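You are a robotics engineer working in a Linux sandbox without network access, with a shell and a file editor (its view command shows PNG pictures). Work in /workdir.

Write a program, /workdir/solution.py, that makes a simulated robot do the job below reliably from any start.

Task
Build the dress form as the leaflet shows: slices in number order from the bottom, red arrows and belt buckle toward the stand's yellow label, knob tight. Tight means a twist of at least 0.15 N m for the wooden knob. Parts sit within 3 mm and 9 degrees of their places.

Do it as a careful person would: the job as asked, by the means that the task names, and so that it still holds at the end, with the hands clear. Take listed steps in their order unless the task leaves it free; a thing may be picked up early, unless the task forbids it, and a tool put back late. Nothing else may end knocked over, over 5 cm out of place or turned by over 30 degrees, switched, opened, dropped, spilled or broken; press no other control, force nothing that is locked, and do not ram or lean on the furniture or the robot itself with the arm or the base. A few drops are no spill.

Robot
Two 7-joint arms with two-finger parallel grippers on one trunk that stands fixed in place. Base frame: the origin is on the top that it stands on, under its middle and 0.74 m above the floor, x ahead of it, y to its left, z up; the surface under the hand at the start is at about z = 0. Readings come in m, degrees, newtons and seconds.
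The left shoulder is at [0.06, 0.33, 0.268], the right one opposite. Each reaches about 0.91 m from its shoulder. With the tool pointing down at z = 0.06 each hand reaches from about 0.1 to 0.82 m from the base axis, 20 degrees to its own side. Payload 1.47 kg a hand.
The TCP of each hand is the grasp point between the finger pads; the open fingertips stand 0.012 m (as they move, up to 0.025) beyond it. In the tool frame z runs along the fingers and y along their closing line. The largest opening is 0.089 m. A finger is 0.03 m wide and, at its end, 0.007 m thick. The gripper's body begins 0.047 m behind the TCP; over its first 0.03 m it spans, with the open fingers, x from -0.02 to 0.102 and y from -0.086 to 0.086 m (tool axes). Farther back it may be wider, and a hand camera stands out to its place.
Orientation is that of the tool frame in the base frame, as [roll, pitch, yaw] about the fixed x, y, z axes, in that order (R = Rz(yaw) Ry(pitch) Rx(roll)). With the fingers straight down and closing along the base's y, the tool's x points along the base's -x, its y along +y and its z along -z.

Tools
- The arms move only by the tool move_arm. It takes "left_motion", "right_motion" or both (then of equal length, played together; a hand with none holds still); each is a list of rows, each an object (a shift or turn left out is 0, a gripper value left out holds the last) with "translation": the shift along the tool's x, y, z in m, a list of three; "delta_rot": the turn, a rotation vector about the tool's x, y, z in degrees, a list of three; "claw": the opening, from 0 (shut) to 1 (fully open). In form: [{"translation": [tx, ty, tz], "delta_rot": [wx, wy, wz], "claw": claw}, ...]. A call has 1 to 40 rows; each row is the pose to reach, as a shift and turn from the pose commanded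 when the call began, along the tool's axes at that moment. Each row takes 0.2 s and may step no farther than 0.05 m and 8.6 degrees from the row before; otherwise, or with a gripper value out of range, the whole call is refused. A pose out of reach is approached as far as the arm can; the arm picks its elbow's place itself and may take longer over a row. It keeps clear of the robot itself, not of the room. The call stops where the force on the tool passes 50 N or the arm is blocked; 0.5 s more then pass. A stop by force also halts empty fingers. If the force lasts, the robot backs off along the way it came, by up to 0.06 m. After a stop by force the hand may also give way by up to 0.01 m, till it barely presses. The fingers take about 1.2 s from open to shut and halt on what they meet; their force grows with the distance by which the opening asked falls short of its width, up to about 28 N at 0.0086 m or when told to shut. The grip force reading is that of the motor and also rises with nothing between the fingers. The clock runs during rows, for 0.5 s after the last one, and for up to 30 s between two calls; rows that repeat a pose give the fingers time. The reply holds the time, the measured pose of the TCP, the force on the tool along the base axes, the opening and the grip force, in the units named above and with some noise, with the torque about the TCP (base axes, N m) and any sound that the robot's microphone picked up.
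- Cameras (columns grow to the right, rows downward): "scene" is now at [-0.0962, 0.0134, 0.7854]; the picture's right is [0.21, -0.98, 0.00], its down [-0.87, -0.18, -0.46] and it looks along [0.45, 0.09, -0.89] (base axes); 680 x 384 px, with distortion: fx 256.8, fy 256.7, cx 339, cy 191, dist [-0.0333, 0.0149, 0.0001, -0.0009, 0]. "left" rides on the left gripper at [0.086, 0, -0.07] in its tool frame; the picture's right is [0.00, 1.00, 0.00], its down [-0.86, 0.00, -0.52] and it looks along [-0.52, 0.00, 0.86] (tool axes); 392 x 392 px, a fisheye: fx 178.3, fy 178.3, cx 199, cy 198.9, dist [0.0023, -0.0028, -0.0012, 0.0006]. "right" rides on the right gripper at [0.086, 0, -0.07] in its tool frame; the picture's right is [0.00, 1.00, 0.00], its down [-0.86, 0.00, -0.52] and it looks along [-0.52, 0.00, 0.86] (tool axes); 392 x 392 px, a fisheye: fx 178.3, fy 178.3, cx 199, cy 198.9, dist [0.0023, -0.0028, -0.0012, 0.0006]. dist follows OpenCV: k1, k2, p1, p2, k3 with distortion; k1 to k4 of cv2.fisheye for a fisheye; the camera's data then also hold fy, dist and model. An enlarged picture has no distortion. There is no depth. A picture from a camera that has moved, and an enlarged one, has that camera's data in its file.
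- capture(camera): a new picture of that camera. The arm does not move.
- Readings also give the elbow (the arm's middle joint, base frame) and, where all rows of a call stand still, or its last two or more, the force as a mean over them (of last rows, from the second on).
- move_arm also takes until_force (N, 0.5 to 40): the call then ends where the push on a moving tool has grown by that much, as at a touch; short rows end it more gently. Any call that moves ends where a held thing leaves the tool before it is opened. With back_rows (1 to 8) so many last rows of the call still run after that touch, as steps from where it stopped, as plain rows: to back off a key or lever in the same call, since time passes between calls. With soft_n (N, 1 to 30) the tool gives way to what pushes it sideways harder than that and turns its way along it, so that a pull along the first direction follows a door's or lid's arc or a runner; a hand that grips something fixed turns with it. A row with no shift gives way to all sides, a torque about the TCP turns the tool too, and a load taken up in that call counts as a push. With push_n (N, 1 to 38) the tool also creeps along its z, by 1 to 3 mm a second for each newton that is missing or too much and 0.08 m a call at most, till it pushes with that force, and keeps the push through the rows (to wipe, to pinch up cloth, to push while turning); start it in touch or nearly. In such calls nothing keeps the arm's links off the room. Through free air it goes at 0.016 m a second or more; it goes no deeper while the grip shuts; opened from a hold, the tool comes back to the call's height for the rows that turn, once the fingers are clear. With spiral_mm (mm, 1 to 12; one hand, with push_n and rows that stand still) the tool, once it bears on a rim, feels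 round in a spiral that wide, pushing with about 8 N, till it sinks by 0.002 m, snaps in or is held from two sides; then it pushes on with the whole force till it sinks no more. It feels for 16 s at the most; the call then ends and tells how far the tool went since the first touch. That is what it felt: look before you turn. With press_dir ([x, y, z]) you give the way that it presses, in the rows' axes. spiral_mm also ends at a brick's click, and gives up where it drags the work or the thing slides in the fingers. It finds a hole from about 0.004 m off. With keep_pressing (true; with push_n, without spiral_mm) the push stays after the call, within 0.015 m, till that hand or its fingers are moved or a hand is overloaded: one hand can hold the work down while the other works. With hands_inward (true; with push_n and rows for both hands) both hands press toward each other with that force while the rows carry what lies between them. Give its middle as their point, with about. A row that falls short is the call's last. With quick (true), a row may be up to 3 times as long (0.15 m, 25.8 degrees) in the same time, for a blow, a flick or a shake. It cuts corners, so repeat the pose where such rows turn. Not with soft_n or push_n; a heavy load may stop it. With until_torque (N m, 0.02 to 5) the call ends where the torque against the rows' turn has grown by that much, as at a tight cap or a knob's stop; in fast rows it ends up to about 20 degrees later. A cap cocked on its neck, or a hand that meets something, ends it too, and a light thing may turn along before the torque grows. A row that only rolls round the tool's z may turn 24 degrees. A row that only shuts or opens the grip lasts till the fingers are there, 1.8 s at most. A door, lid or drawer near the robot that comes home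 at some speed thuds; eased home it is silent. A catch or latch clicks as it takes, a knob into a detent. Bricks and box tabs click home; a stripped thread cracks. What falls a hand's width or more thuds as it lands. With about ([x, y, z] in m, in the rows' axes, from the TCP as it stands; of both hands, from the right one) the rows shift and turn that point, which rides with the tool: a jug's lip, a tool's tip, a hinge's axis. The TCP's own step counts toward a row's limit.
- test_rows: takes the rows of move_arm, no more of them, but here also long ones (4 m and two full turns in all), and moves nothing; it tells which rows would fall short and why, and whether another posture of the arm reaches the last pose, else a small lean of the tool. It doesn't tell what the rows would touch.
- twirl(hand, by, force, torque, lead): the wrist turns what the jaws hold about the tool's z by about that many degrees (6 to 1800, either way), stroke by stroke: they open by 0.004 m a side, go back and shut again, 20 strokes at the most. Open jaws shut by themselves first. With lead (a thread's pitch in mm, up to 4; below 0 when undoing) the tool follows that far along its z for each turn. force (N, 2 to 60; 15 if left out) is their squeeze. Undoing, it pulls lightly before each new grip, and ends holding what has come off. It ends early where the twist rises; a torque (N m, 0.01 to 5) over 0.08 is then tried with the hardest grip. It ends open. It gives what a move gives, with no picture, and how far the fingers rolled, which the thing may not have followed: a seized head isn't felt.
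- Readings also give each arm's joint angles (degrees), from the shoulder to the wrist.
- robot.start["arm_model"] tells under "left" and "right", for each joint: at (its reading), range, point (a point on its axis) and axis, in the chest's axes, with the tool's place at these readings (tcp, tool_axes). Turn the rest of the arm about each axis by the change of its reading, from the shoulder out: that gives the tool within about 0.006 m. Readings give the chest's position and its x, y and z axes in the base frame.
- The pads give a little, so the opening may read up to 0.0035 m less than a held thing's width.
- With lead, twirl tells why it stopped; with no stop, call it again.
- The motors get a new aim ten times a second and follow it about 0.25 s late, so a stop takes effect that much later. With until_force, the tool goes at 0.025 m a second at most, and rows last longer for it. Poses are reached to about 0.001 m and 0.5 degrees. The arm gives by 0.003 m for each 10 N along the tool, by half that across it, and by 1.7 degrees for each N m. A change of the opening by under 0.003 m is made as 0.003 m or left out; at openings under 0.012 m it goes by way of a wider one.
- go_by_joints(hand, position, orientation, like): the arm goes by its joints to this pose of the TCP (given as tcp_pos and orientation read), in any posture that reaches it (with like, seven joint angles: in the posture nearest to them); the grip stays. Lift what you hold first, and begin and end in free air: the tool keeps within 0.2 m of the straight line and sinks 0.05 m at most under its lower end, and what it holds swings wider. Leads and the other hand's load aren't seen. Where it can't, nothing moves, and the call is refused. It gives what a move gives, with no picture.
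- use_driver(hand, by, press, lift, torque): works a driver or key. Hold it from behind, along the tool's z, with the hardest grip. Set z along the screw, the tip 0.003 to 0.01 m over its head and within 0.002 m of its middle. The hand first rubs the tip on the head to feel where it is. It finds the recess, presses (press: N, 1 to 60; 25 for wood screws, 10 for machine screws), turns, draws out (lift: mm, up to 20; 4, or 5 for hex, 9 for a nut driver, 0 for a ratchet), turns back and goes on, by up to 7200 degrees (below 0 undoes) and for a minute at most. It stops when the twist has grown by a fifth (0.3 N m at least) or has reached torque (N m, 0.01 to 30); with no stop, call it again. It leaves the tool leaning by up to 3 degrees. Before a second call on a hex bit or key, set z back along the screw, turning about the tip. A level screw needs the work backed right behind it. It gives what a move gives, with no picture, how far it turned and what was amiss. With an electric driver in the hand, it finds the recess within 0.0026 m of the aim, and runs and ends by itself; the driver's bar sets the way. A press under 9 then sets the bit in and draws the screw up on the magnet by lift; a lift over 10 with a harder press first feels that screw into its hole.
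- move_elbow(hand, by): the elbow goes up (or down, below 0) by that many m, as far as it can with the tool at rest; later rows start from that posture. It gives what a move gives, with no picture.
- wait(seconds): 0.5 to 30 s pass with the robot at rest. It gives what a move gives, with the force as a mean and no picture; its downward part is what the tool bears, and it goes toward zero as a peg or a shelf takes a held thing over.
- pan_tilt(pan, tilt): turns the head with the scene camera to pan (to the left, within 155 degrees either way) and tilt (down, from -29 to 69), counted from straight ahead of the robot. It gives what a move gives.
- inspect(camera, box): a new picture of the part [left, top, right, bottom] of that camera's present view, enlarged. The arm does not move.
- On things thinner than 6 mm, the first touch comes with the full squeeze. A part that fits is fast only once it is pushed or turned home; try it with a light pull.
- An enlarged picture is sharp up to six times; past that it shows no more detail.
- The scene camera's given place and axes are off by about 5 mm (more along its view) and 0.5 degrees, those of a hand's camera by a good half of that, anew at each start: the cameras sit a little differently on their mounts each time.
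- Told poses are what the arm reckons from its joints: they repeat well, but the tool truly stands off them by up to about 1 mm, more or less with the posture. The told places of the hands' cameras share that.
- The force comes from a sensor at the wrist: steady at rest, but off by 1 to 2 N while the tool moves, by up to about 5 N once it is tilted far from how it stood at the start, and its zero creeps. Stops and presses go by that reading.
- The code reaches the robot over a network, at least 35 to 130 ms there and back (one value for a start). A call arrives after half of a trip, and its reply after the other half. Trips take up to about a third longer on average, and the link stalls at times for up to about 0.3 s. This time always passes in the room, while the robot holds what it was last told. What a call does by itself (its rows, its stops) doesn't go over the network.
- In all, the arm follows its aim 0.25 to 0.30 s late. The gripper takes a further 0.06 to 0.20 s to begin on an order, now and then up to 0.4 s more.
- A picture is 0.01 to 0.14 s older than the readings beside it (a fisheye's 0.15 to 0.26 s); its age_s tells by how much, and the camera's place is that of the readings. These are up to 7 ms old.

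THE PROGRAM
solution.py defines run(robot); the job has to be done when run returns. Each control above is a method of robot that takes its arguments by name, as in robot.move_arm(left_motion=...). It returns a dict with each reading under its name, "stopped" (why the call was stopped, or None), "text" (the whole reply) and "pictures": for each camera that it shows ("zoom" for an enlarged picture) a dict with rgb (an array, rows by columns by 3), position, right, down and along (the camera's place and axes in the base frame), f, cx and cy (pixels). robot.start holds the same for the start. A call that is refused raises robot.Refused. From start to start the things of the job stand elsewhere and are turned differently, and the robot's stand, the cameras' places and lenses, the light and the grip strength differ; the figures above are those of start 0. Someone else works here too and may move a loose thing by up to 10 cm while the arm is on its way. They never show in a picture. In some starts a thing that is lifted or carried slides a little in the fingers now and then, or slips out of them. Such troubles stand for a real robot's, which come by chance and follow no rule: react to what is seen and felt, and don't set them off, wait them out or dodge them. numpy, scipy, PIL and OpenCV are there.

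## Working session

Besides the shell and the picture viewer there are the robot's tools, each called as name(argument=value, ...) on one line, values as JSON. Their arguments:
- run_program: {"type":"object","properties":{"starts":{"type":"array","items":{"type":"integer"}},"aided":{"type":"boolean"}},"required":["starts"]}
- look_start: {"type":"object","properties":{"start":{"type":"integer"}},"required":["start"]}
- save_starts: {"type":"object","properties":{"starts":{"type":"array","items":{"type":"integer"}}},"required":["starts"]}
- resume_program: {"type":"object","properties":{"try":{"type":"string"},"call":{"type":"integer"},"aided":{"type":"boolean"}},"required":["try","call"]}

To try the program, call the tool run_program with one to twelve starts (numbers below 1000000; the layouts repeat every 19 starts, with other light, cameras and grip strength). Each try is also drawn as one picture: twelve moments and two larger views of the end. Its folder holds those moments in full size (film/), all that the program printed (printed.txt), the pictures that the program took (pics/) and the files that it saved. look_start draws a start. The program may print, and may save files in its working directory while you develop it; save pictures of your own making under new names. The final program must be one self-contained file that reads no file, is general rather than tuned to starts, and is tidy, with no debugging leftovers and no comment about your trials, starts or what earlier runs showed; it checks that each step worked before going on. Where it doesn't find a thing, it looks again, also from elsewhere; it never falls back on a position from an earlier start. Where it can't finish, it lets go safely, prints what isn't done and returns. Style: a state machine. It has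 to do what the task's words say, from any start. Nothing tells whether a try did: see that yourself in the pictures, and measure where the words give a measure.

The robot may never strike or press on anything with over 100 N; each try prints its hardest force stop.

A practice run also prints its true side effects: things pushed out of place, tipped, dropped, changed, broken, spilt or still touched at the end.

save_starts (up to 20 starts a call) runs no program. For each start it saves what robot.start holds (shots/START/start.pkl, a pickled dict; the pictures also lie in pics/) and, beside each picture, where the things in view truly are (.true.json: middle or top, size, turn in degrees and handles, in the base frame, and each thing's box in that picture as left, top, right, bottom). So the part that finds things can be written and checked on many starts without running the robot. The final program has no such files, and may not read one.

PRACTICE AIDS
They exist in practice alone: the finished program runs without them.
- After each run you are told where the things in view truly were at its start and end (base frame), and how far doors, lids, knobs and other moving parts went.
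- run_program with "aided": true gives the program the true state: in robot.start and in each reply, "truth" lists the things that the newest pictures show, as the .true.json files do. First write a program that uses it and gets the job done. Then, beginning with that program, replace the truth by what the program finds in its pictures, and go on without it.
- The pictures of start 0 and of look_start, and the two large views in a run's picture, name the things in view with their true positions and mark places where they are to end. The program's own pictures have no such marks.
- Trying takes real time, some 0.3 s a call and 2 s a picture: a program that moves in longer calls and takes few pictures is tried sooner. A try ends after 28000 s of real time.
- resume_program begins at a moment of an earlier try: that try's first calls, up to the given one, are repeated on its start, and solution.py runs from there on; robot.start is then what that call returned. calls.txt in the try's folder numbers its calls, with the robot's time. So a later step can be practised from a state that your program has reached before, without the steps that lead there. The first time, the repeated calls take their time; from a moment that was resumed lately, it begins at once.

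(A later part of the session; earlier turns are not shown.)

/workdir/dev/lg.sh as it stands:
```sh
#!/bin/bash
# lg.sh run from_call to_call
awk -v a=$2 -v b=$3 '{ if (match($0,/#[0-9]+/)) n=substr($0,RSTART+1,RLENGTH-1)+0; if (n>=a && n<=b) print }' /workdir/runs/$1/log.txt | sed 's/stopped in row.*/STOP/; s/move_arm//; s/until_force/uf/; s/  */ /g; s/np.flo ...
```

run_program(starts=[0,2,4,7,10,13,3], aided=true)

```text
start 0: the program ran to its end; ended at 1219 s after 737 calls; force stops 0; side effects: none; picture: runs/021_start0/film.png
truly, at the start (base frame, m): dress form stand middle [0.286, 0.07, 0.138], turned -90.0 degrees; hem slice middle [0.298, -0.055, 0.015], turned -81.0 degrees; thigh slice middle [0.393, 0.195, 0.015], turned -104.0 degrees; hip slice middle [0.299, -0.16, 0.015], turned -85.0 degrees; high hip slice middle [0.203, 0.301, 0.015], turned -72.0 degrees; waist slice middle [0.176, 0.027, 0.015], turned 36.0 degrees; rib slice middle [0.247, 0.431, 0.013], turned 176.0 degrees; low bust slice middle [0.389, -0.181, 0.015], turned 67.0 degrees; high bust slice middle [0.166, 0.18, 0.015], turned 99.0 degrees; chest slice middle [0.389, -0.055, 0.015], turned -72.0 degrees; shoulder slice middle [0.296, 0.195, 0.015], turned -97.0 degrees; miniature belt middle [0.3, 0.347, 0.012], turned 161.0 degrees; neck block middle [0.43, 0.4, 0.016], turned 42.0 degrees; miniature choker middle [0.21, -0.247, 0.011], turned 163.0 degrees; wooden knob middle [0.128, -0.081, 0.016], turned 34.0 degrees; dress form leaflet middle [0.551, 0.08, 0.133], turned -91.0 degrees
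truly, at the end (base frame, m): dress form stand middle [0.286, 0.07, 0.138], turned -90.0 degrees; hem slice middle [0.288, 0.07, 0.065], turned -89.0 degrees; thigh slice middle [0.289, 0.071, 0.083], turned -90.0 degrees; hip slice middle [0.29, 0.071, 0.101], turned -90.0 degrees; high hip slice middle [0.288, 0.071, 0.119], turned -91.0 degrees; waist slice middle [0.286, 0.07, 0.137], turned -91.0 degrees; rib slice middle [0.247, 0.431, 0.013], turned 176.0 degrees; low bust slice middle [0.389, -0.181, 0.015], turned 67.0 degrees; high bust slice middle [0.166, 0.18, 0.015], turned 99.0 degrees; chest slice middle [0.399, -0.054, 0.015], turned -77.0 degrees; shoulder slice middle [0.296, 0.195, 0.015], turned -97.0 degrees; miniature belt middle [0.287, 0.084, 0.146], turned -80.0 degrees; neck block middle [0.43, 0.4, 0.016], turned 42.0 degrees; miniature choker middle [0.21, -0.247, 0.011], turned 163.0 degrees; wooden knob middle [0.128, -0.081, 0.016], turned 34.0 degrees; wiring chart middle [0.4, -0.81, 0.172], turned -90.0 degrees
[175s #95] TROUBLE dropped on purpose post slice 2
[261s #152] TROUBLE dropped on purpose post slice 3
[282s #167] TROUBLE slice 3 is not on the stand
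[320s #196] REFUSED go_by_joints it found no way there; nothing moved
[408s #247] TROUBLE dropped on purpose rise slice 4
[484s #296] REFUSED go_by_joints it found no way there; nothing moved
[647s #387] TROUBLE dropped on purpose post belt
[674s #403] TROUBLE belt is not on the stand
[806s #483] TROUBLE belt is not on the stand
[928s #556] REFUSED go_by_joints it found no way there; nothing moved
[940s #564] TROUBLE belt is not on the stand
[1064s #637] REFUSED go_by_joints it found no way there; nothing moved
[1078s #645] TROUBLE belt is not on the stand
[1215s #725] TROUBLE belt is not on the stand
[1219s #727] Not done: belt, slice 6, slice 7, slice 8, slice 9, slice 10, neck, choker, knob, tightening the knob; belt is not on the stand.
[1219s #727] calls 727 clock 1218.7

start 2: the program ran to its end; ended at 682 s after 412 calls; force stops 0; side effects: none; picture: runs/021_start2/film.png
truly, at the start (base frame, m): dress form stand middle [0.286, 0.07, 0.138], turned -90.0 degrees; hem slice middle [0.298, -0.055, 0.015], turned -81.0 degrees; thigh slice middle [0.393, 0.195, 0.015], turned -104.0 degrees; hip slice middle [0.299, -0.16, 0.015], turned -85.0 degrees; high hip slice middle [0.255, 0.42, 0.015], turned -1.0 degrees; waist slice middle [0.165, -0.025, 0.015], turned 166.0 degrees; rib slice middle [0.259, 0.301, 0.015], turned 102.0 degrees; low bust slice middle [0.387, -0.159, 0.015], turned -104.0 degrees; high bust slice middle [0.153, 0.085, 0.015], turned -33.0 degrees; chest slice middle [0.389, -0.055, 0.015], turned -72.0 degrees; shoulder slice middle [0.296, 0.195, 0.015], turned -97.0 degrees; miniature belt middle [0.401, 0.337, 0.012], turned 3.0 degrees; neck block middle [0.411, 0.407, 0.016], turned -14.0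 degrees; miniature choker middle [0.294, -0.318, 0.005], turned 62.0 degrees; wooden knob middle [0.227, -0.147, 0.022], turned 113.0 degrees; blue denim shorts middle [0.331, 0.606, 0.033], its own corners (two of the hem, then the upper outer ends) [[0.404, 0.667, 0.001], [0.287, 0.652, 0.001], [0.28, 0.586, 0.003], [0.453, 0.541, 0.006]], the middle of its top edge [0.291, 0.51, 0.001], 24% lying open
truly, at the end (base frame, m): dress form stand middle [0.286, 0.07, 0.138], turned -90.0 degrees; hem slice middle [0.491, -0.459, 0.009], turned 84.0 degrees; thigh slice middle [0.393, 0.195, 0.015], turned -104.0 degrees; hip slice middle [0.299, -0.16, 0.015], turned -85.0 degrees; high hip slice middle [0.255, 0.42, 0.015], turned -1.0 degrees; waist slice middle [0.165, -0.025, 0.015], turned 166.0 degrees; rib slice middle [0.259, 0.301, 0.015], turned 102.0 degrees; low bust slice middle [0.387, -0.159, 0.015], turned -104.0 degrees; high bust slice middle [0.153, 0.085, 0.015], turned -33.0 degrees; chest slice middle [0.389, -0.055, 0.015], turned -72.0 degrees; shoulder slice middle [0.296, 0.195, 0.015], turned -97.0 degrees; miniature belt middle [0.401, 0.337, 0.012], turned 3.0 degrees; neck block middle [0.411, 0.407, 0.016], turned -14.0 degrees; miniature choker middle [0.294, -0.318, 0.005], turned 62.0 degrees; wooden knob middle [0.227, -0.147, 0.022], turned 113.0 degrees; wiring chart middle [0.4, -0.81, 0.172], turned -90.0 degrees
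[124s #70] TROUBLE dropped on purpose post slice 1
[145s #84] TROUBLE slice 1 is not on the stand
[277s #164] TROUBLE slice 1 is not on the stand
[412s #244] TROUBLE slice 1 is not on the stand
[543s #324] TROUBLE slice 1 is not on the stand
[678s #404] TROUBLE slice 1 is not on the stand
[682s #406] Not done: slice 1, slice 2, slice 3, slice 4, slice 5, belt, slice 6, slice 7, slice 8, slice 9, slice 10, neck, choker, knob, tightening the knob; slice 1 is not on the 
[682s #406] calls 406 clock 682.4

start 4: the program ran to its end; ended at 2005 s after 1221 calls; force stops 0; side effects: form neck on the floor; picture: runs/021_start4/film.png
truly, at the start (base frame, m): dress form stand middle [0.336, 0.02, 0.138], turned -90.0 degrees; hem slice middle [0.348, -0.105, 0.015], turned -81.0 degrees; thigh slice middle [0.433, 0.132, 0.015], turned 12.0 degrees; hip slice middle [0.349, -0.21, 0.015], turned -85.0 degrees; high hip slice middle [0.227, 0.265, 0.015], turned 53.0 degrees; waist slice middle [0.348, -0.38, 0.009], turned 25.0 degrees; rib slice middle [0.214, 0.024, 0.015], turned 134.0 degrees; low bust slice middle [0.495, -0.239, 0.014], turned 0.0 degrees; high bust slice middle [0.342, 0.25, 0.015], turned -85.0 degrees; chest slice middle [0.439, -0.106, 0.015], turned -72.0 degrees; shoulder slice middle [0.346, 0.145, 0.015], turned -97.0 degrees; miniature belt middle [0.462, 0.337, 0.012], turned 111.0 degrees; neck block middle [0.367, 0.377, 0.014], turned -145.0 degrees; miniature choker middle [0.423, -0.317, 0.011], turned -104.0 degrees; wooden knob middle [0.138, -0.158, 0.016], turned 77.0 degrees; dress form leaflet middle [0.61, 0.033, 0.133], turned -87.0 degrees
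truly, at the end (base frame, m): dress form stand middle [0.336, 0.02, 0.138], turned -90.0 degrees; hem slice middle [0.338, 0.02, 0.065], turned -89.0 degrees; thigh slice middle [0.338, 0.02, 0.083], turned -89.0 degrees; hip slice middle [0.339, 0.02, 0.101], turned -89.0 degrees; high hip slice middle [0.337, 0.02, 0.119], turned -90.0 degrees; waist slice middle [0.336, 0.02, 0.137], turned -90.0 degrees; rib slice middle [0.335, 0.02, 0.154], turned -92.0 degrees; low bust slice middle [0.332, 0.02, 0.172], turned -90.0 degrees; high bust slice middle [0.331, 0.02, 0.19], turned -90.0 degrees; chest slice middle [0.333, 0.02, 0.208], turned -90.0 degrees; shoulder slice middle [0.336, 0.02, 0.226], turned -90.0 degrees; miniature belt middle [0.336, 0.021, 0.134], turned 87.0 degrees; neck block middle [-0.315, 0.885, -0.728], turned 180.0 degrees; miniature choker middle [0.423, -0.317, 0.011], turned -104.0 degrees; wooden knob middle [0.138, -0.158, 0.016], turned 77.0 degrees; white small plug middle [0.211, -0.659, 0.006], turned -90.0 degrees
[116s #64] TROUBLE dropped on purpose rise slice 1
[318s #178] TROUBLE dropped on purpose post slice 2
[347s #196] TROUBLE slice 2 is not on the stand
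[492s #283] TROUBLE dropped on purpose post slice 4
[541s #319] TROUBLE the right hand fell short
[565s #334] TROUBLE the left hand fell short
[610s #357] TROUBLE the left hand fell short
[675s #392] REFUSED go_by_joints it found no way there; nothing moved
[766s #440] TROUBLE dropped on purpose post slice 5
[821s #470] TROUBLE dropped on purpose post belt
[852s #504] TROUBLE there is no room to take belt
[983s #574] TROUBLE dropped on purpose post slice 6
[1001s #587] TROUBLE slice 6 is not on the stand
[1125s #663] TROUBLE dropped on purpose post slice 7
[1149s #678] TROUBLE slice 7 is not on the stand
[1404s #830] TROUBLE dropped on purpose post slice 10
[1487s #889] TROUBLE dropped on purpose rise neck
[1620s #968] TROUBLE neck is not on the stand
[1742s #1045] TROUBLE neck is not on the stand
[1871s #1122] TROUBLE neck is not on the stand
[1999s #1199] TROUBLE neck is not on the stand
[2005s #1201] Not done: neck, choker, knob, tightening the knob; neck is not on the stand.
[2005s #1201] calls 1201 clock 2004.8

start 7: the program ran to its end; ended at 618 s after 400 calls; force stops 0; side effects: none; picture: runs/021_start7/film.png
truly, at the start (base frame, m): dress form stand middle [0.286, 0.07, 0.138], turned -90.0 degrees; hem slice middle [0.298, -0.055, 0.015], turned -81.0 degrees; thigh slice middle [0.376, 0.221, 0.015], turned 78.0 degrees; hip slice middle [0.299, -0.16, 0.015], turned -85.0 degrees; high hip slice middle [0.203, 0.301, 0.015], turned -72.0 degrees; waist slice middle [0.216, -0.102, 0.015], turned -47.0 degrees; rib slice middle [0.218, 0.191, 0.015], turned 59.0 degrees; low bust slice middle [0.39, -0.174, 0.015], turned -92.0 degrees; high bust slice middle [0.264, 0.404, 0.015], turned -91.0 degrees; chest slice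 middle [0.389, -0.056, 0.015], turned -72.0 degrees; shoulder slice middle [0.296, 0.195, 0.015], turned -97.0 degrees; miniature belt middle [0.413, 0.331, 0.012], turned 155.0 degrees; neck block middle [0.286, 0.333, 0.016], turned -107.0 degrees; miniature choker middle [0.388, -0.264, 0.011], turned -164.0 degrees; wooden knob middle [0.119, -0.183, 0.016], turned 127.0 degrees; dress form leaflet middle [0.546, -0.005, 0.133], turned -90.0 degrees
truly, at the end (base frame, m): dress form stand middle [0.286, 0.07, 0.138], turned -90.0 degrees; hem slice middle [0.288, 0.07, 0.065], turned -90.0 degrees; thigh slice middle [0.289, 0.07, 0.083], turned -87.0 degrees; hip slice middle [0.289, 0.07, 0.101], turned -90.0 degrees; high hip slice middle [0.175, 0.349, 0.015], turned -41.0 degrees; waist slice middle [0.216, -0.102, 0.015], turned -47.0 degrees; rib slice middle [0.218, 0.19, 0.015], turned 60.0 degrees; low bust slice middle [0.39, -0.174, 0.015], turned -92.0 degrees; high bust slice middle [0.264, 0.404, 0.015], turned -91.0 degrees; chest slice middle [0.389, -0.056, 0.015], turned -72.0 degrees; shoulder slice middle [0.297, 0.195, 0.015], turned -98.0 degrees; miniature belt middle [0.413, 0.331, 0.012], turned 155.0 degrees; neck block middle [0.286, 0.333, 0.016], turned -107.0 degrees; miniature choker middle [0.388, -0.264, 0.011], turned -164.0 degrees; wooden knob middle [0.119, -0.183, 0.016], turned 127.0 degrees; wiring chart middle [0.4, -0.81, 0.172], turned -90.0 degrees
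[149s #87] TROUBLE the fingers did not close on slice 2 as they should
[182s #107] TROUBLE dropped on purpose post slice 2
[272s #163] REFUSED go_by_joints it found no way there; nothing moved
[272s #164] REFUSED go_by_joints it found no way there; nothing moved
[368s #217] TROUBLE dropped on purpose rise slice 3
[491s #296] TROUBLE dropped on purpose post slice 4
[513s #310] TROUBLE slice 4 is not on the stand
[618s #395] Not done: slice 4, slice 5, belt, slice 6, slice 7, slice 8, slice 9, slice 10, neck, choker, knob, tightening the knob; slice 4 was not where it had been seen.
[618s #395] calls 395 clock 617.8

start 10: the program ran to its end; ended at 1337 s after 804 calls; force stops 0; side effects: none; picture: runs/021_start10/film.png
truly, at the start (base frame, m): dress form stand middle [0.286, -0.08, 0.138], turned -90.0 degrees; hem slice middle [0.298, -0.205, 0.015], turned -81.0 degrees; thigh slice middle [0.393, 0.045, 0.015], turned -104.0 degrees; hip slice middle [0.299, -0.31, 0.015], turned -85.0 degrees; high hip slice middle [0.149, 0.13, 0.014], turned 82.0 degrees; waist slice middle [0.185, -0.303, 0.015], turned -66.0 degrees; rib slice middle [0.158, 0.013, 0.015], turned 165.0 degrees; low bust slice middle [0.387, -0.309, 0.015], turned -104.0 degrees; high bust slice middle [0.292, 0.15, 0.015], turned -85.0 degrees; chest slice middle [0.389, -0.205, 0.015], turned -72.0 degrees; shoulder slice middle [0.296, 0.045, 0.015], turned -97.0 degrees; miniature belt middle [0.39, 0.15, 0.012], turned -98.0 degrees; neck block middle [0.331, 0.261, 0.016], turned -59.0 degrees; miniature choker middle [0.249, -0.479, 0.005], turned 163.0 degrees; wooden knob middle [0.38, -0.419, 0.022], turned 82.0 degrees; dress form leaflet middle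 [0.569, -0.097, 0.133], turned -92.0 degrees
truly, at the end (base frame, m): dress form stand middle [0.286, -0.08, 0.138], turned -90.0 degrees; hem slice middle [0.289, -0.08, 0.065], turned -90.0 degrees; thigh slice middle [0.289, -0.08, 0.083], turned -91.0 degrees; hip slice middle [0.29, -0.08, 0.101], turned -90.0 degrees; high hip slice middle [0.288, -0.08, 0.119], turned -91.0 degrees; waist slice middle [0.287, -0.08, 0.137], turned -90.0 degrees; rib slice middle [0.223, 0.522, 0.012], turned 13.0 degrees; low bust slice middle [0.387, -0.309, 0.015], turned -104.0 degrees; high bust slice middle [0.294, 0.15, 0.015], turned -84.0 degrees; chest slice middle [0.389, -0.205, 0.015], turned -72.0 degrees; shoulder slice middle [0.296, 0.045, 0.015], turned -97.0 degrees; miniature belt middle [0.286, -0.08, 0.134], turned -90.0 degrees; neck block middle [0.331, 0.261, 0.016], turned -59.0 degrees; miniature choker middle [0.249, -0.479, 0.005], turned 163.0 degrees; wooden knob middle [0.38, -0.419, 0.022], turned 82.0 degrees; yellow small plug middle [0.159, -0.645, 0.006], turned -90.0 degrees
[124s #72] TROUBLE dropped on purpose post slice 1
[145s #87] TROUBLE slice 1 is not on the stand
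[342s #206] TROUBLE dropped on purpose post slice 3
[365s #221] TROUBLE slice 3 is not on the stand
[632s #376] TROUBLE dropped on purpose rise belt
[752s #455] TROUBLE dropped on purpose rise slice 6
[900s #540] TROUBLE slice 6 is not on the stand
[1044s #624] TROUBLE slice 6 is not on the stand
[1188s #708] TROUBLE slice 6 is not on the stand
[1332s #792] TROUBLE slice 6 is not on the stand
[1336s #794] Not done: slice 6, slice 7, slice 8, slice 9, slice 10, neck, choker, knob, tightening the knob; slice 6 is not on the stand.
[1336s #794] calls 794 clock 1336.5

start 13: the program ran to its end; ended at 641 s after 395 calls; force stops 0; side effects: none; picture: runs/021_start13/film.png
truly, at the start (base frame, m): dress form stand middle [0.286, 0.07, 0.138], turned -90.0 degrees; hem slice middle [0.298, -0.055, 0.015], turned -81.0 degrees; thigh slice middle [0.393, 0.195, 0.015], turned -104.0 degrees; hip slice middle [0.299, -0.16, 0.015], turned -85.0 degrees; high hip slice middle [0.166, 0.038, 0.015], turned 169.0 degrees; waist slice middle [0.179, -0.082, 0.015], turned 99.0 degrees; rib slice middle [0.219, 0.187, 0.015], turned -180.0 degrees; low bust slice middle [0.387, -0.159, 0.015], turned -104.0 degrees; high bust slice middle [0.39, 0.427, 0.014], turned -161.0 degrees; chest slice middle [0.389, -0.055, 0.015], turned -72.0 degrees; shoulder slice middle [0.296, 0.195, 0.015], turned -97.0 degrees; miniature belt middle [0.445, 0.337, 0.011], turned 4.0 degrees; neck block middle [0.272, 0.41, 0.016], turned 169.0 degrees; miniature choker middle [0.411, -0.243, 0.011], turned -138.0 degrees; wooden knob middle [0.31, -0.298, 0.014], turned -4.0 degrees; dress form leaflet middle [0.566, 0.039, 0.133], turned -90.0 degrees
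truly, at the end (base frame, m): dress form stand middle [0.286, 0.07, 0.138], turned -90.0 degrees; hem slice middle [0.288, 0.07, 0.065], turned -90.0 degrees; thigh slice middle [0.207, 0.31, 0.015], turned -151.0 degrees; hip slice middle [0.299, -0.16, 0.015], turned -85.0 degrees; high hip slice middle [0.166, 0.038, 0.015], turned 169.0 degrees; waist slice middle [0.179, -0.082, 0.015], turned 99.0 degrees; rib slice middle [0.219, 0.187, 0.015], turned -180.0 degrees; low bust slice middle [0.387, -0.159, 0.015], turned -104.0 degrees; high bust slice middle [0.39, 0.427, 0.014], turned -162.0 degrees; chest slice middle [0.389, -0.055, 0.015], turned -72.0 degrees; shoulder slice middle [0.296, 0.195, 0.015], turned -97.0 degrees; miniature belt middle [0.445, 0.337, 0.011], turned 4.0 degrees; neck block middle [0.272, 0.41, 0.016], turned 169.0 degrees; miniature choker middle [0.411, -0.243, 0.011], turned -138.0 degrees; wooden knob middle [0.31, -0.298, 0.014], turned -4.0 degrees; wiring chart middle [0.4, -0.81, 0.172], turned -90.0 degrees
[641s #395] Not done: slice 2, slice 3, slice 4, slice 5, belt, slice 6, slice 7, slice 8, slice 9, slice 10, neck, choker, knob, tightening the knob; None.
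[641s #395] calls 395 clock 640.8

start 3: the program ran to its end; ended at 394 s after 294 calls; force stops 0; side effects: none; picture: runs/021_start3/film.png
truly, at the start (base frame, m): dress form stand middle [0.336, -0.08, 0.138], turned -90.0 degrees; hem slice middle [0.348, -0.205, 0.015], turned -81.0 degrees; thigh slice middle [0.443, 0.045, 0.015], turned -104.0 degrees; hip slice middle [0.333, -0.331, 0.015], turned 100.0 degrees; high hip slice middle [0.211, 0.173, 0.015], turned 120.0 degrees; waist slice middle [0.132, -0.219, 0.009], turned -15.0 degrees; rib slice middle [0.216, 0.029, 0.015], turned -30.0 degrees; low bust slice middle [0.437, -0.309, 0.015], turned -104.0 degrees; high bust slice middle [0.342, 0.15, 0.015], turned -85.0 degrees; chest slice middle [0.439, -0.205, 0.015], turned -72.0 degrees; shoulder slice middle [0.346, 0.045, 0.015], turned -97.0 degrees; miniature belt middle [0.489, 0.193, 0.011], turned -82.0 degrees; neck block middle [0.411, 0.227, 0.016], turned -66.0 degrees; miniature choker middle [0.355, -0.414, 0.011], turned -102.0 degrees; wooden knob middle [0.225, -0.253, 0.022], turned 6.0 degrees; dress form board middle [0.346, -0.08, 0.003], turned -90.0 degrees
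truly, at the end (base frame, m): dress form stand middle [0.336, -0.08, 0.138], turned -90.0 degrees; hem slice middle [0.338, -0.08, 0.065], turned -89.0 degrees; thigh slice middle [0.515, 0.022, 0.039], turned -169.0 degrees; hip slice middle [0.333, -0.331, 0.015], turned 100.0 degrees; high hip slice middle [0.211, 0.173, 0.015], turned 120.0 degrees; waist slice middle [0.132, -0.219, 0.009], turned -15.0 degrees; rib slice middle [0.216, 0.029, 0.015], turned -30.0 degrees; low bust slice middle [0.437, -0.309, 0.015], turned -104.0 degrees; high bust slice middle [0.342, 0.15, 0.015], turned -85.0 degrees; chest slice middle [0.442, -0.207, 0.015], turned -76.0 degrees; shoulder slice middle [0.346, 0.045, 0.015], turned -97.0 degrees; miniature belt middle [0.489, 0.193, 0.011], turned -82.0 degrees; neck block middle [0.411, 0.227, 0.016], turned -66.0 degrees; miniature choker middle [0.355, -0.414, 0.011], turned -102.0 degrees; wooden knob middle [0.225, -0.253, 0.022], turned 6.0 degrees; yellow small plug middle [0.209, -0.645, 0.006], turned -90.0 degrees
[128s #71] TROUBLE dropped on purpose post slice 1
[145s #84] TROUBLE slice 1 is not on the stand
[185s #114] REFUSED go_by_joints it found no way there; nothing moved
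[187s #116] REFUSED go_by_joints it found no way there; nothing moved
[281s #166] TROUBLE dropped on purpose rise slice 2
[313s #193] TROUBLE there is no room to take slice 2
[320s #199] TROUBLE there is no room to take slice 2
[326s #205] TROUBLE there is no room to take slice 2
[331s #211] TROUBLE there is no room to take slice 2
[336s #217] TROUBLE there is no room to take slice 2
[342s #223] TROUBLE there is no room to take slice 2
[347s #229] TROUBLE there is no room to take slice 2
[352s #235] TROUBLE there is no room to take slice 2
[358s #241] TROUBLE there is no room to take slice 2
[363s #247] TROUBLE there is no room to take slice 2
[369s #253] TROUBLE there is no room to take slice 2
[374s #259] TROUBLE there is no room to take slice 2
[380s #265] TROUBLE there is no room to take slice 2
[385s #271] TROUBLE there is no room to take slice 2
[394s #277] Not done: slice 2, slice 3, slice 4, slice 5, belt, slice 6, slice 7, slice 8, slice 9, slice 10, neck, choker, knob, tightening the knob; there is no room to take slice 
[394s #277] calls 277 clock 393.6
```

```bash
cd /workdir; bash dev/lg.sh 021_start13 70 150 150 | head -60; echo ======; grep -n -B12 -A3 "buckle" runs/021_start4/log.txt | grep -v "^--" | cut -c1-160 | sed 's/np.float32//g' | tail -60
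```

```text
 #71 measure_load slice 1 q0.78 [285.2 70.9 288.3] y-90.5 t0.0 moved [-0.7 -0.1 -0.9] [ 0.2 -0.2 -0. ] ERR [0.2 0.9 0.3] y-0 t0
[129s #71] thread slice 1 a0
 #75 right {'uf': 4} F[-0.6, 0.3, -0.9] T[0.03, -0.09, -0.08] w0.0564 load [285.8 71.1 249. ] y-90.5 t0.0 
[136s #75] lower slice 1 a0
 #76 right {'soft_n': 2} F[-0.6, 1.2, -0.6] T[0.01, -0.05, -0.05] w0.0564 load [285.7 71.1 63. ] y-90.4 t0.0 
 #77 right {'uf': 5} F[-0.8, -0.1, 0.1] T[0.0, -0.08, -0.06] w0.0564 load [286.3 71.5 55.7] y-90.5 t0.1 STOP
[142s #77] release slice 1 a0
[146s #80] check slice 1 a0
 #81 find_on_post slice 1 q0.78 [286. 70.9 56.2] y-90.3 t0.0 moved [-0.4 0.7 0.2] [-0. -0. 0.4] ERR [0. 0.9 0.2] y-0 t0
[146s #81] plan slice 2 a0
 grip left lean 38 head 76
[150s #83] hover slice 2 a0
 #86 observe True q0.93 [390.4 194.5 6.1] y-104.0 t0.0 ERR [-0.2 -1.1 0.1] y0 t0
 final [390.4 194.5 6.2] y-104.0 t0.0 q0.93 ERR [-0.2 -1.1 0.2] y0 t0
[156s #86] pick slice 2 a0
 #88 left {'uf': 8} F[0.4, -0.3, 0.2] T[0.04, 0.05, -0.03] w0.074 
 #89 left {'uf': 6} F[0.6, -0.4, 0.3] T[0.05, 0.07, -0.05] w0.074 
 width 0.0576 expected 0.0576
[166s #92] carry_to_post slice 2 a0
[166s #92] set_down slice 2 a0
 #95 left {'uf': 4} F[0.6, -0.3, 0.8] T[0.01, 0.04, 0.0] w0.0576 load [205.5 310.9 5.9] y-150.5 t0.2 STOP
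 laid [205.4 312.2 6. ] y-150.7 t0.0
[177s #99] inspect slice 2 a1
 #103 observe True q0.93 [206. 311. 6.3] y-150.5 t0.0 ERR [ 0.2 -0.2 0.3] y1 t0
[184s #103] plan slice 2 a1
 grip left lean 38 head 30
[184s #103] hover slice 2 a1
 #107 observe True q0.94 [205.7 311. 6.2] y-150.5 t0.0 ERR [-0.1 -0.1 0.2] y1 t0
 final [205.8 311. 6.2] y-150.6 t0.0 q0.95 ERR [ 0. -0.2 0.2] y0 t0
[190s #107] pick slice 2 a1
 #109 left {'uf': 8} F[0.2, -0.3, 0.0] T[0.03, 0.03, -0.03] w0.0736 
 #110 left {'uf': 6} F[0.2, -0.2, 0.2] T[0.01, 0.02, -0.01] w0.0736 
 width 0.0576 expected 0.0576
[201s #113] carry_to_post slice 2 a1
[201s #113] set_down slice 2 a1
 #116 left {'uf': 4} F[0.4, -0.1, 0.9] T[0.01, 0.07, -0.02] w0.0576 load [205.1 312.4 6.1] y-150.5 t0.3 STOP
 laid [205.4 312.2 6. ] y-150.7 t0.0
[211s #120] inspect slice 2 a2
 #124 observe True q0.93 [205.5 312.3 6.2] y-150.7 t0.0 ERR [-0.3 0.1 0.2] y0 t0
[217s #124] plan slice 2 a2
 grip left lean 38 head 29
[217s #124] hover slice 2 a2
 #128 observe True q0.94 [205.3 312.6 6.2] y-150.6 t0.0 ERR [-0.5 0.4 0.2] y0 t0
 final [205.4 312.5 6.3] y-150.8 t0.0 q0.95 ERR [-0.4 0.3 0.3] y0 t0
[223s #128] pick slice 2 a2
 #130 left {'uf': 8} F[0.3, -0.4, 0.1] T[0.04, 0.04, -0.04] w0.0736 
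 #131 left {'uf': 6} F[0.2, -0.5, 0.1] T[0.05, 0.02, -0.03] w0.0736 
 width 0.0576 expected 0.0576
[234s #134] carry_to_post slice 2 a2
[234s #134] set_down slice 2 a2
 #137 left {'uf': 4} F[0.4, -0.3, 1.0] T[0.01, 0.09, -0.03] w0.0576 load [205.2 312.2 6.2] y-150.9 t0.1 STOP
 laid [205.4 312.2 6. ] y-150.7 t0.0
[243s #141] inspect slice 2 a3
 #145 observe True q0.93 [204.9 312.1 6.1] y-150.7 t0.0 ERR [ 0.1 -0.1 0.1] y0 t0
[249s #145] plan slice 2 a3
 grip left lean 38 head 29
[249s #145] hover slice 2 a3
 #149 observe True q0.94 [204.9 312. 6.1] y-150.6 t0.0 ERR [ 0.2 -0.2 0.1] y0 t0
 final [204.9 312.1 6.1] y-150.5 t0.0 q0.95 ERR [ 0.2 -0.1 0.1] y0 t0
[256s #149] pick slice 2 a3
======
316-[772s #445] inspect belt a0
317-   #449 observe True q0.94 [460.6 336.    5.7] y111.0 t0.0 ERR [-1.4 -1.  -0.3] y0 t0
318-[781s #449] plan belt a0
319-   grip left lean 38 head 111
320-[781s #449] locate_post belt a0
321-   #454 locate_post slice 5 q0.76 [335.1  20.5 128.3] y-89.9 t0.1 moved [-0.3 -0.4  0.3] [ 0.1 -0.1 -0.2] ERR [-0.9  0.5  0.3] y0 t0
322-[790s #454] inspect belt a0
323-   #456 observe True q0.94 [459.6 336.3   5.5] y109.7 t0.0 ERR [-2.4 -0.7 -0.5] y-1 t0
324-[793s #456] plan belt a0
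325-   grip left lean 38 head 110
326-[793s #456] hover belt a0
327-   #459 observe True q0.94 [461.2 335.5   5.9] y110.4 t0.0 ERR [-0.8 -1.5 -0.1] y-1 t0
328:   buckle [((0.71), (0.14)), ((0.7), (0.08))]
329-   final [460.8 336.5   6.9] y109.6 t0.0 q0.88 ERR [-1.2 -0.5  0.9] y-1 t0
330-[799s #459] pick belt a0
331-   #461 move_arm left {'until_force': 8} F[0.0, -0.6, 0.5] T[0.11, 0.02, 0.02] w0.0677  
366-   #504 observe True q0.48 [339.1 165.3   8.9] y52.9 t17.8 ERR [-9.8 -1.9 -8.4] y-177 t158
367-[852s #504] plan belt a2
368-[852s #504] nudge belt a2
369-   TROUBLE there is no room to take belt 
370-      at [354.8 169.9  78.7] y177.8 t175.1 [ 65.3  -8.7 -38.7 151.4  -5.   39.8  31.3]
371-[852s #504] recover belt a3
372-[856s #508] inspect belt a3
373-   #510 observe True q0.81 [347.7 167.2  17.2] y52.9 t22.5 ERR [-1.7  0.5 -0.3] y-177 t158
374-[858s #510] plan belt a3
375-   grip left lean 27 head -118
376-[858s #510] hover belt a3
377-   #512 observe True q0.76 [349.2 167.8  17.1] y51.6 t22.1 ERR [-0.2  1.  -0.3] y-178 t158
378:   buckle [((1.01), (0.17)), ((0.75), (0.21))]
379-   final [348.6 167.1  18.3] y53.3 t23.1 q0.76 ERR [-0.8  0.4  0.9] y-177 t158
380-[863s #512] pick belt a3
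381-   #514 move_arm left {'until_force': 8} F[-0.2, -0.4, 0.3] T[0.05, 0.01, 0.05] w0.067  
```

```bash
cd /workdir; bash dev/lg.sh 021_start7 308 360 150 | grep -v "^ [a-z]* [0-9]* *q[01]\|^ [a-z]* q" | head -40; echo =====; bash dev/lg.sh 021_start4 296 395 170 | grep -v "^ [a-z]* [0-9]* *q[01]\|^ [a-z]* q" | head -70
```

```text
 #308 find_on_post slice 4 q0.33 [287.7 70. 111.2] y-91.7 t0.0 moved [-0.8 1.2 1.2] [-0. -0. -0.8] ERR [ 114.7 -279. 105.2] y-51 t0
 #309 find_on_post slice 4 q0.09 [285.3 68. 254.7] y-88.0 t0.0 moved [ 1.3 -1.2 0.7] [ 0. -0. 2.9] ERR [ 112.3 -280.9 248.7] y-47 t0
 TROUBLE slice 4 is not on the stand 
 at [267. 56.1 227.2] y-149.8 t154.9 [ 0.8 -40.5 62.4 142.1 34.3 40.6 10.8]
[513s #310] recover slice 4 a2
[516s #313] survey slice 4 a2
 stand [286.5 69.3 6. ] y-90.9 t0.0 missing ['slice 4']
[521s #326] search slice 4 a2
[528s #329] inspect slice 4 a2
 #334 observe False q0.60 [392.6 -55.4 20.1] y60.2 t153.8 ERR [ 215.4 -403.4 -3.8] y101 t0
[537s #334] lost slice 4 a2
[537s #334] inspect slice 4 a3
 #337 observe False q0.67 [ 209.5 -104.3 23.5] y0.0 t180.0 ERR [ 35.4 -451.5 -0.5] y41 t0
[541s #337] lost slice 4 a3
[541s #337] inspect slice 4 a4
 #340 observe False q0.59 [384.9 -54.2 26.6] y-167.8 t168.0 ERR [ 210.8 -404.6 2.5] y-127 t0
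[546s #340] lost slice 4 a4
[546s #340] inspect slice 4 a5
 #343 observe False q0.56 [392.3 -57.2 21.6] y131.1 t168.9 ERR [ 217.7 -406.5 -2.6] y172 t0
[549s #343] lost slice 4 a5
[549s #343] inspect slice 4 a6
 #346 observe False q0.66 [387.8 -53. 27.3] y170.3 t157.8 ERR [ 212.3 -404.1 3.3] y-149 t0
[552s #346] lost slice 4 a6
[552s #346] inspect slice 4 a7
 #349 observe False q0.68 [390.5 -53.8 21.5] y170.1 t148.3 ERR [ 214. -406. -2.] y-149 t0
[554s #349] lost slice 4 a7
[554s #349] inspect slice 4 a8
 #352 observe False q0.64 [391.2 -54.6 24.4] y-122.5 t161.6 ERR [ 217.2 -404.6 0.3] y-81 t0
[557s #352] lost slice 4 a8
[557s #352] inspect slice 4 a9
 #355 observe False q0.58 [391.6 -56.3 23.5] y-104.7 t167.2 ERR [ 216.8 -405.9 -0.7] y-64 t0
[559s #355] lost slice 4 a9
[559s #355] inspect slice 4 a10
 #357 observe True q0.55 [396.5 -61.4 30.7] y-25.5 t157.3 ERR [ 222.4 -408.5 6.7] y15 t0
[562s #357] plan slice 4 a10
 grip right lean -25 head -85
[562s #357] hover slice 4 a10
=====
[506s #302] search slice 4 a1
[520s #308] inspect slice 4 a1
 #312 observe True q0.83 [168.4 315.6 1.1] y-42.4 t0.0 ERR [0.8 0.1 1.1] y2 t0
[527s #312] plan slice 4 a1
 grip right lean 38 head -42
[531s #314] hover slice 4 a1
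 #317 observe True q0.84 [168. 316.1 0.9] y-43.5 t0.0 ERR [0.4 0.5 0.9] y0 t0
 final [168.3 315.9 1.1] y-43.2 t0.0 q0.84 ERR [0.6 0.3 1.1] y1 t0
[538s #317] pick slice 4 a1
 #319 right {'uf': 8} F[-0.6, -0.1, 0.3] T[-0.02, -0.1, -0.04] w0.0677 
 TROUBLE the right hand fell short 
 at [177.2 310.4 98.9] y136.7 t142.0 [73.6 35.7 -2.9 96.1 55.1 45.3 75.1]
[541s #319] recover slice 4 a2
[546s #323] inspect slice 4 a2
 #328 observe True q0.83 [167.9 315.2 1. ] y-43.0 t0.0 ERR [ 0.3 -0.3 1. ] y1 t0
[556s #328] plan slice 4 a2
 grip left lean 38 head -43
[556s #328] hover slice 4 a2
 #332 observe True q0.84 [167.4 316. 0.9] y-43.5 t0.0 ERR [-0.2 0.4 0.9] y1 t0
 final [167.8 315.6 1.1] y-43.2 t0.0 q0.84 ERR [0.1 0. 1.1] y1 t0
[562s #332] pick slice 4 a2
 #334 left {'uf': 8} F[-0.6, 0.0, 0.1] T[0.0, -0.07, -0.02] w0.0677 
 TROUBLE the left hand fell short 
 at [176.9 310.4 98.4] y136.9 t142.0 [ 80.2 -41.3 -56.4 163.9 -32.4 87.9 15.6]
[565s #334] recover slice 4 a3
[569s #338] inspect slice 4 a3
 #340 observe True q0.84 [167.6 315.2 1.2] y-42.5 t0.0 ERR [-0.1 -0.3 1.2] y1 t0
[571s #340] plan slice 4 a3
[571s #340] nudge slice 4 a3
 #345 left {'uf': 6} F[-0.2, 0.0, 0.2] T[0.0, -0.03, 0.0] w0.0 
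 #346 left {'uf': 4} F[-0.4, -0.4, -0.3] T[0.05, 0.0, -0.06] w0.0 
[595s #349] inspect slice 4 a4
 #353 observe True q0.83 [166.3 356.7 0.8] y-23.9 t0.0 ERR [ 0.1 -0.5 0.8] y0 t0
[605s #353] plan slice 4 a4
 grip left lean 38 head -24
[605s #353] hover slice 4 a4
 #355 observe True q0.85 [165.4 357.3 0.6] y-23.7 t0.0 ERR [-0.8 0.1 0.6] y0 t0
 final [165.9 357.1 0.9] y-23.5 t0.0 q0.84 ERR [-0.3 -0.1 0.9] y0 t0
[608s #355] pick slice 4 a4
 #357 left {'uf': 8} F[-0.1, 0.3, -0.1] T[-0.02, 0.0, 0.04] w0.068 
 TROUBLE the left hand fell short 
 at [175.3 355.3 99.2] y156.5 t141.9 [ 68.5 -53. -65.5 162.8 -39.3 96. 23.8]
[610s #357] recover slice 4 a5
[614s #361] inspect slice 4 a5
 #363 observe True q0.85 [165.5 357.2 0.7] y-24.3 t0.0 ERR [-0.7 -0. 0.7] y-0 t0
[616s #363] plan slice 4 a5
[616s #363] nudge slice 4 a5
 #368 left {'uf': 6} F[0.0, 0.4, 0.0] T[-0.03, 0.0, 0.04] w0.0 
 #369 left {'uf': 4} F[-0.5, 0.1, 0.0] T[-0.01, -0.04, 0.01] w0.0 
[641s #372] inspect slice 4 a6
 #376 observe True q0.85 [166.1 322.6 0.7] y-21.4 t0.0 ERR [-0.1 0.4 0.7] y-0 t0
[650s #376] plan slice 4 a6
 grip left lean 38 head -21
[650s #376] hover slice 4 a6
 #380 observe True q0.84 [166.2 322.2 1.1] y-20.7 t0.0 ERR [-0.1 0.1 1.1] y0 t0
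 final [166.1 322.3 0.8] y-21.1 t0.0 q0.85 ERR [-0.1 0.2 0.8] y-0 t0
[656s #380] pick slice 4 a6
 #382 left {'uf': 8} F[-0.3, 0.0, 0.5] T[-0.02, -0.06, -0.01] w0.068 
 #383 left {'uf': 6} F[-0.6, -0.1, 0.2] T[0.0, -0.09, -0.02] w0.068 
 width 0.0497 expected 0.0516
[667s #386] carry_to_post slice 4 a6
 #390 measure_load slice 4 q0.16 [334.7 20.9 289.9] y-89.5 t3.8 moved [-0.7 -0.9 0.5] [-0.4 3.8 0.1] ERR [-2.3 2.3 8.9] y-2 t52
[673s #390] set_down slice 4 a6
 REFUSED go_by_joints it found no way there; nothing moved
```

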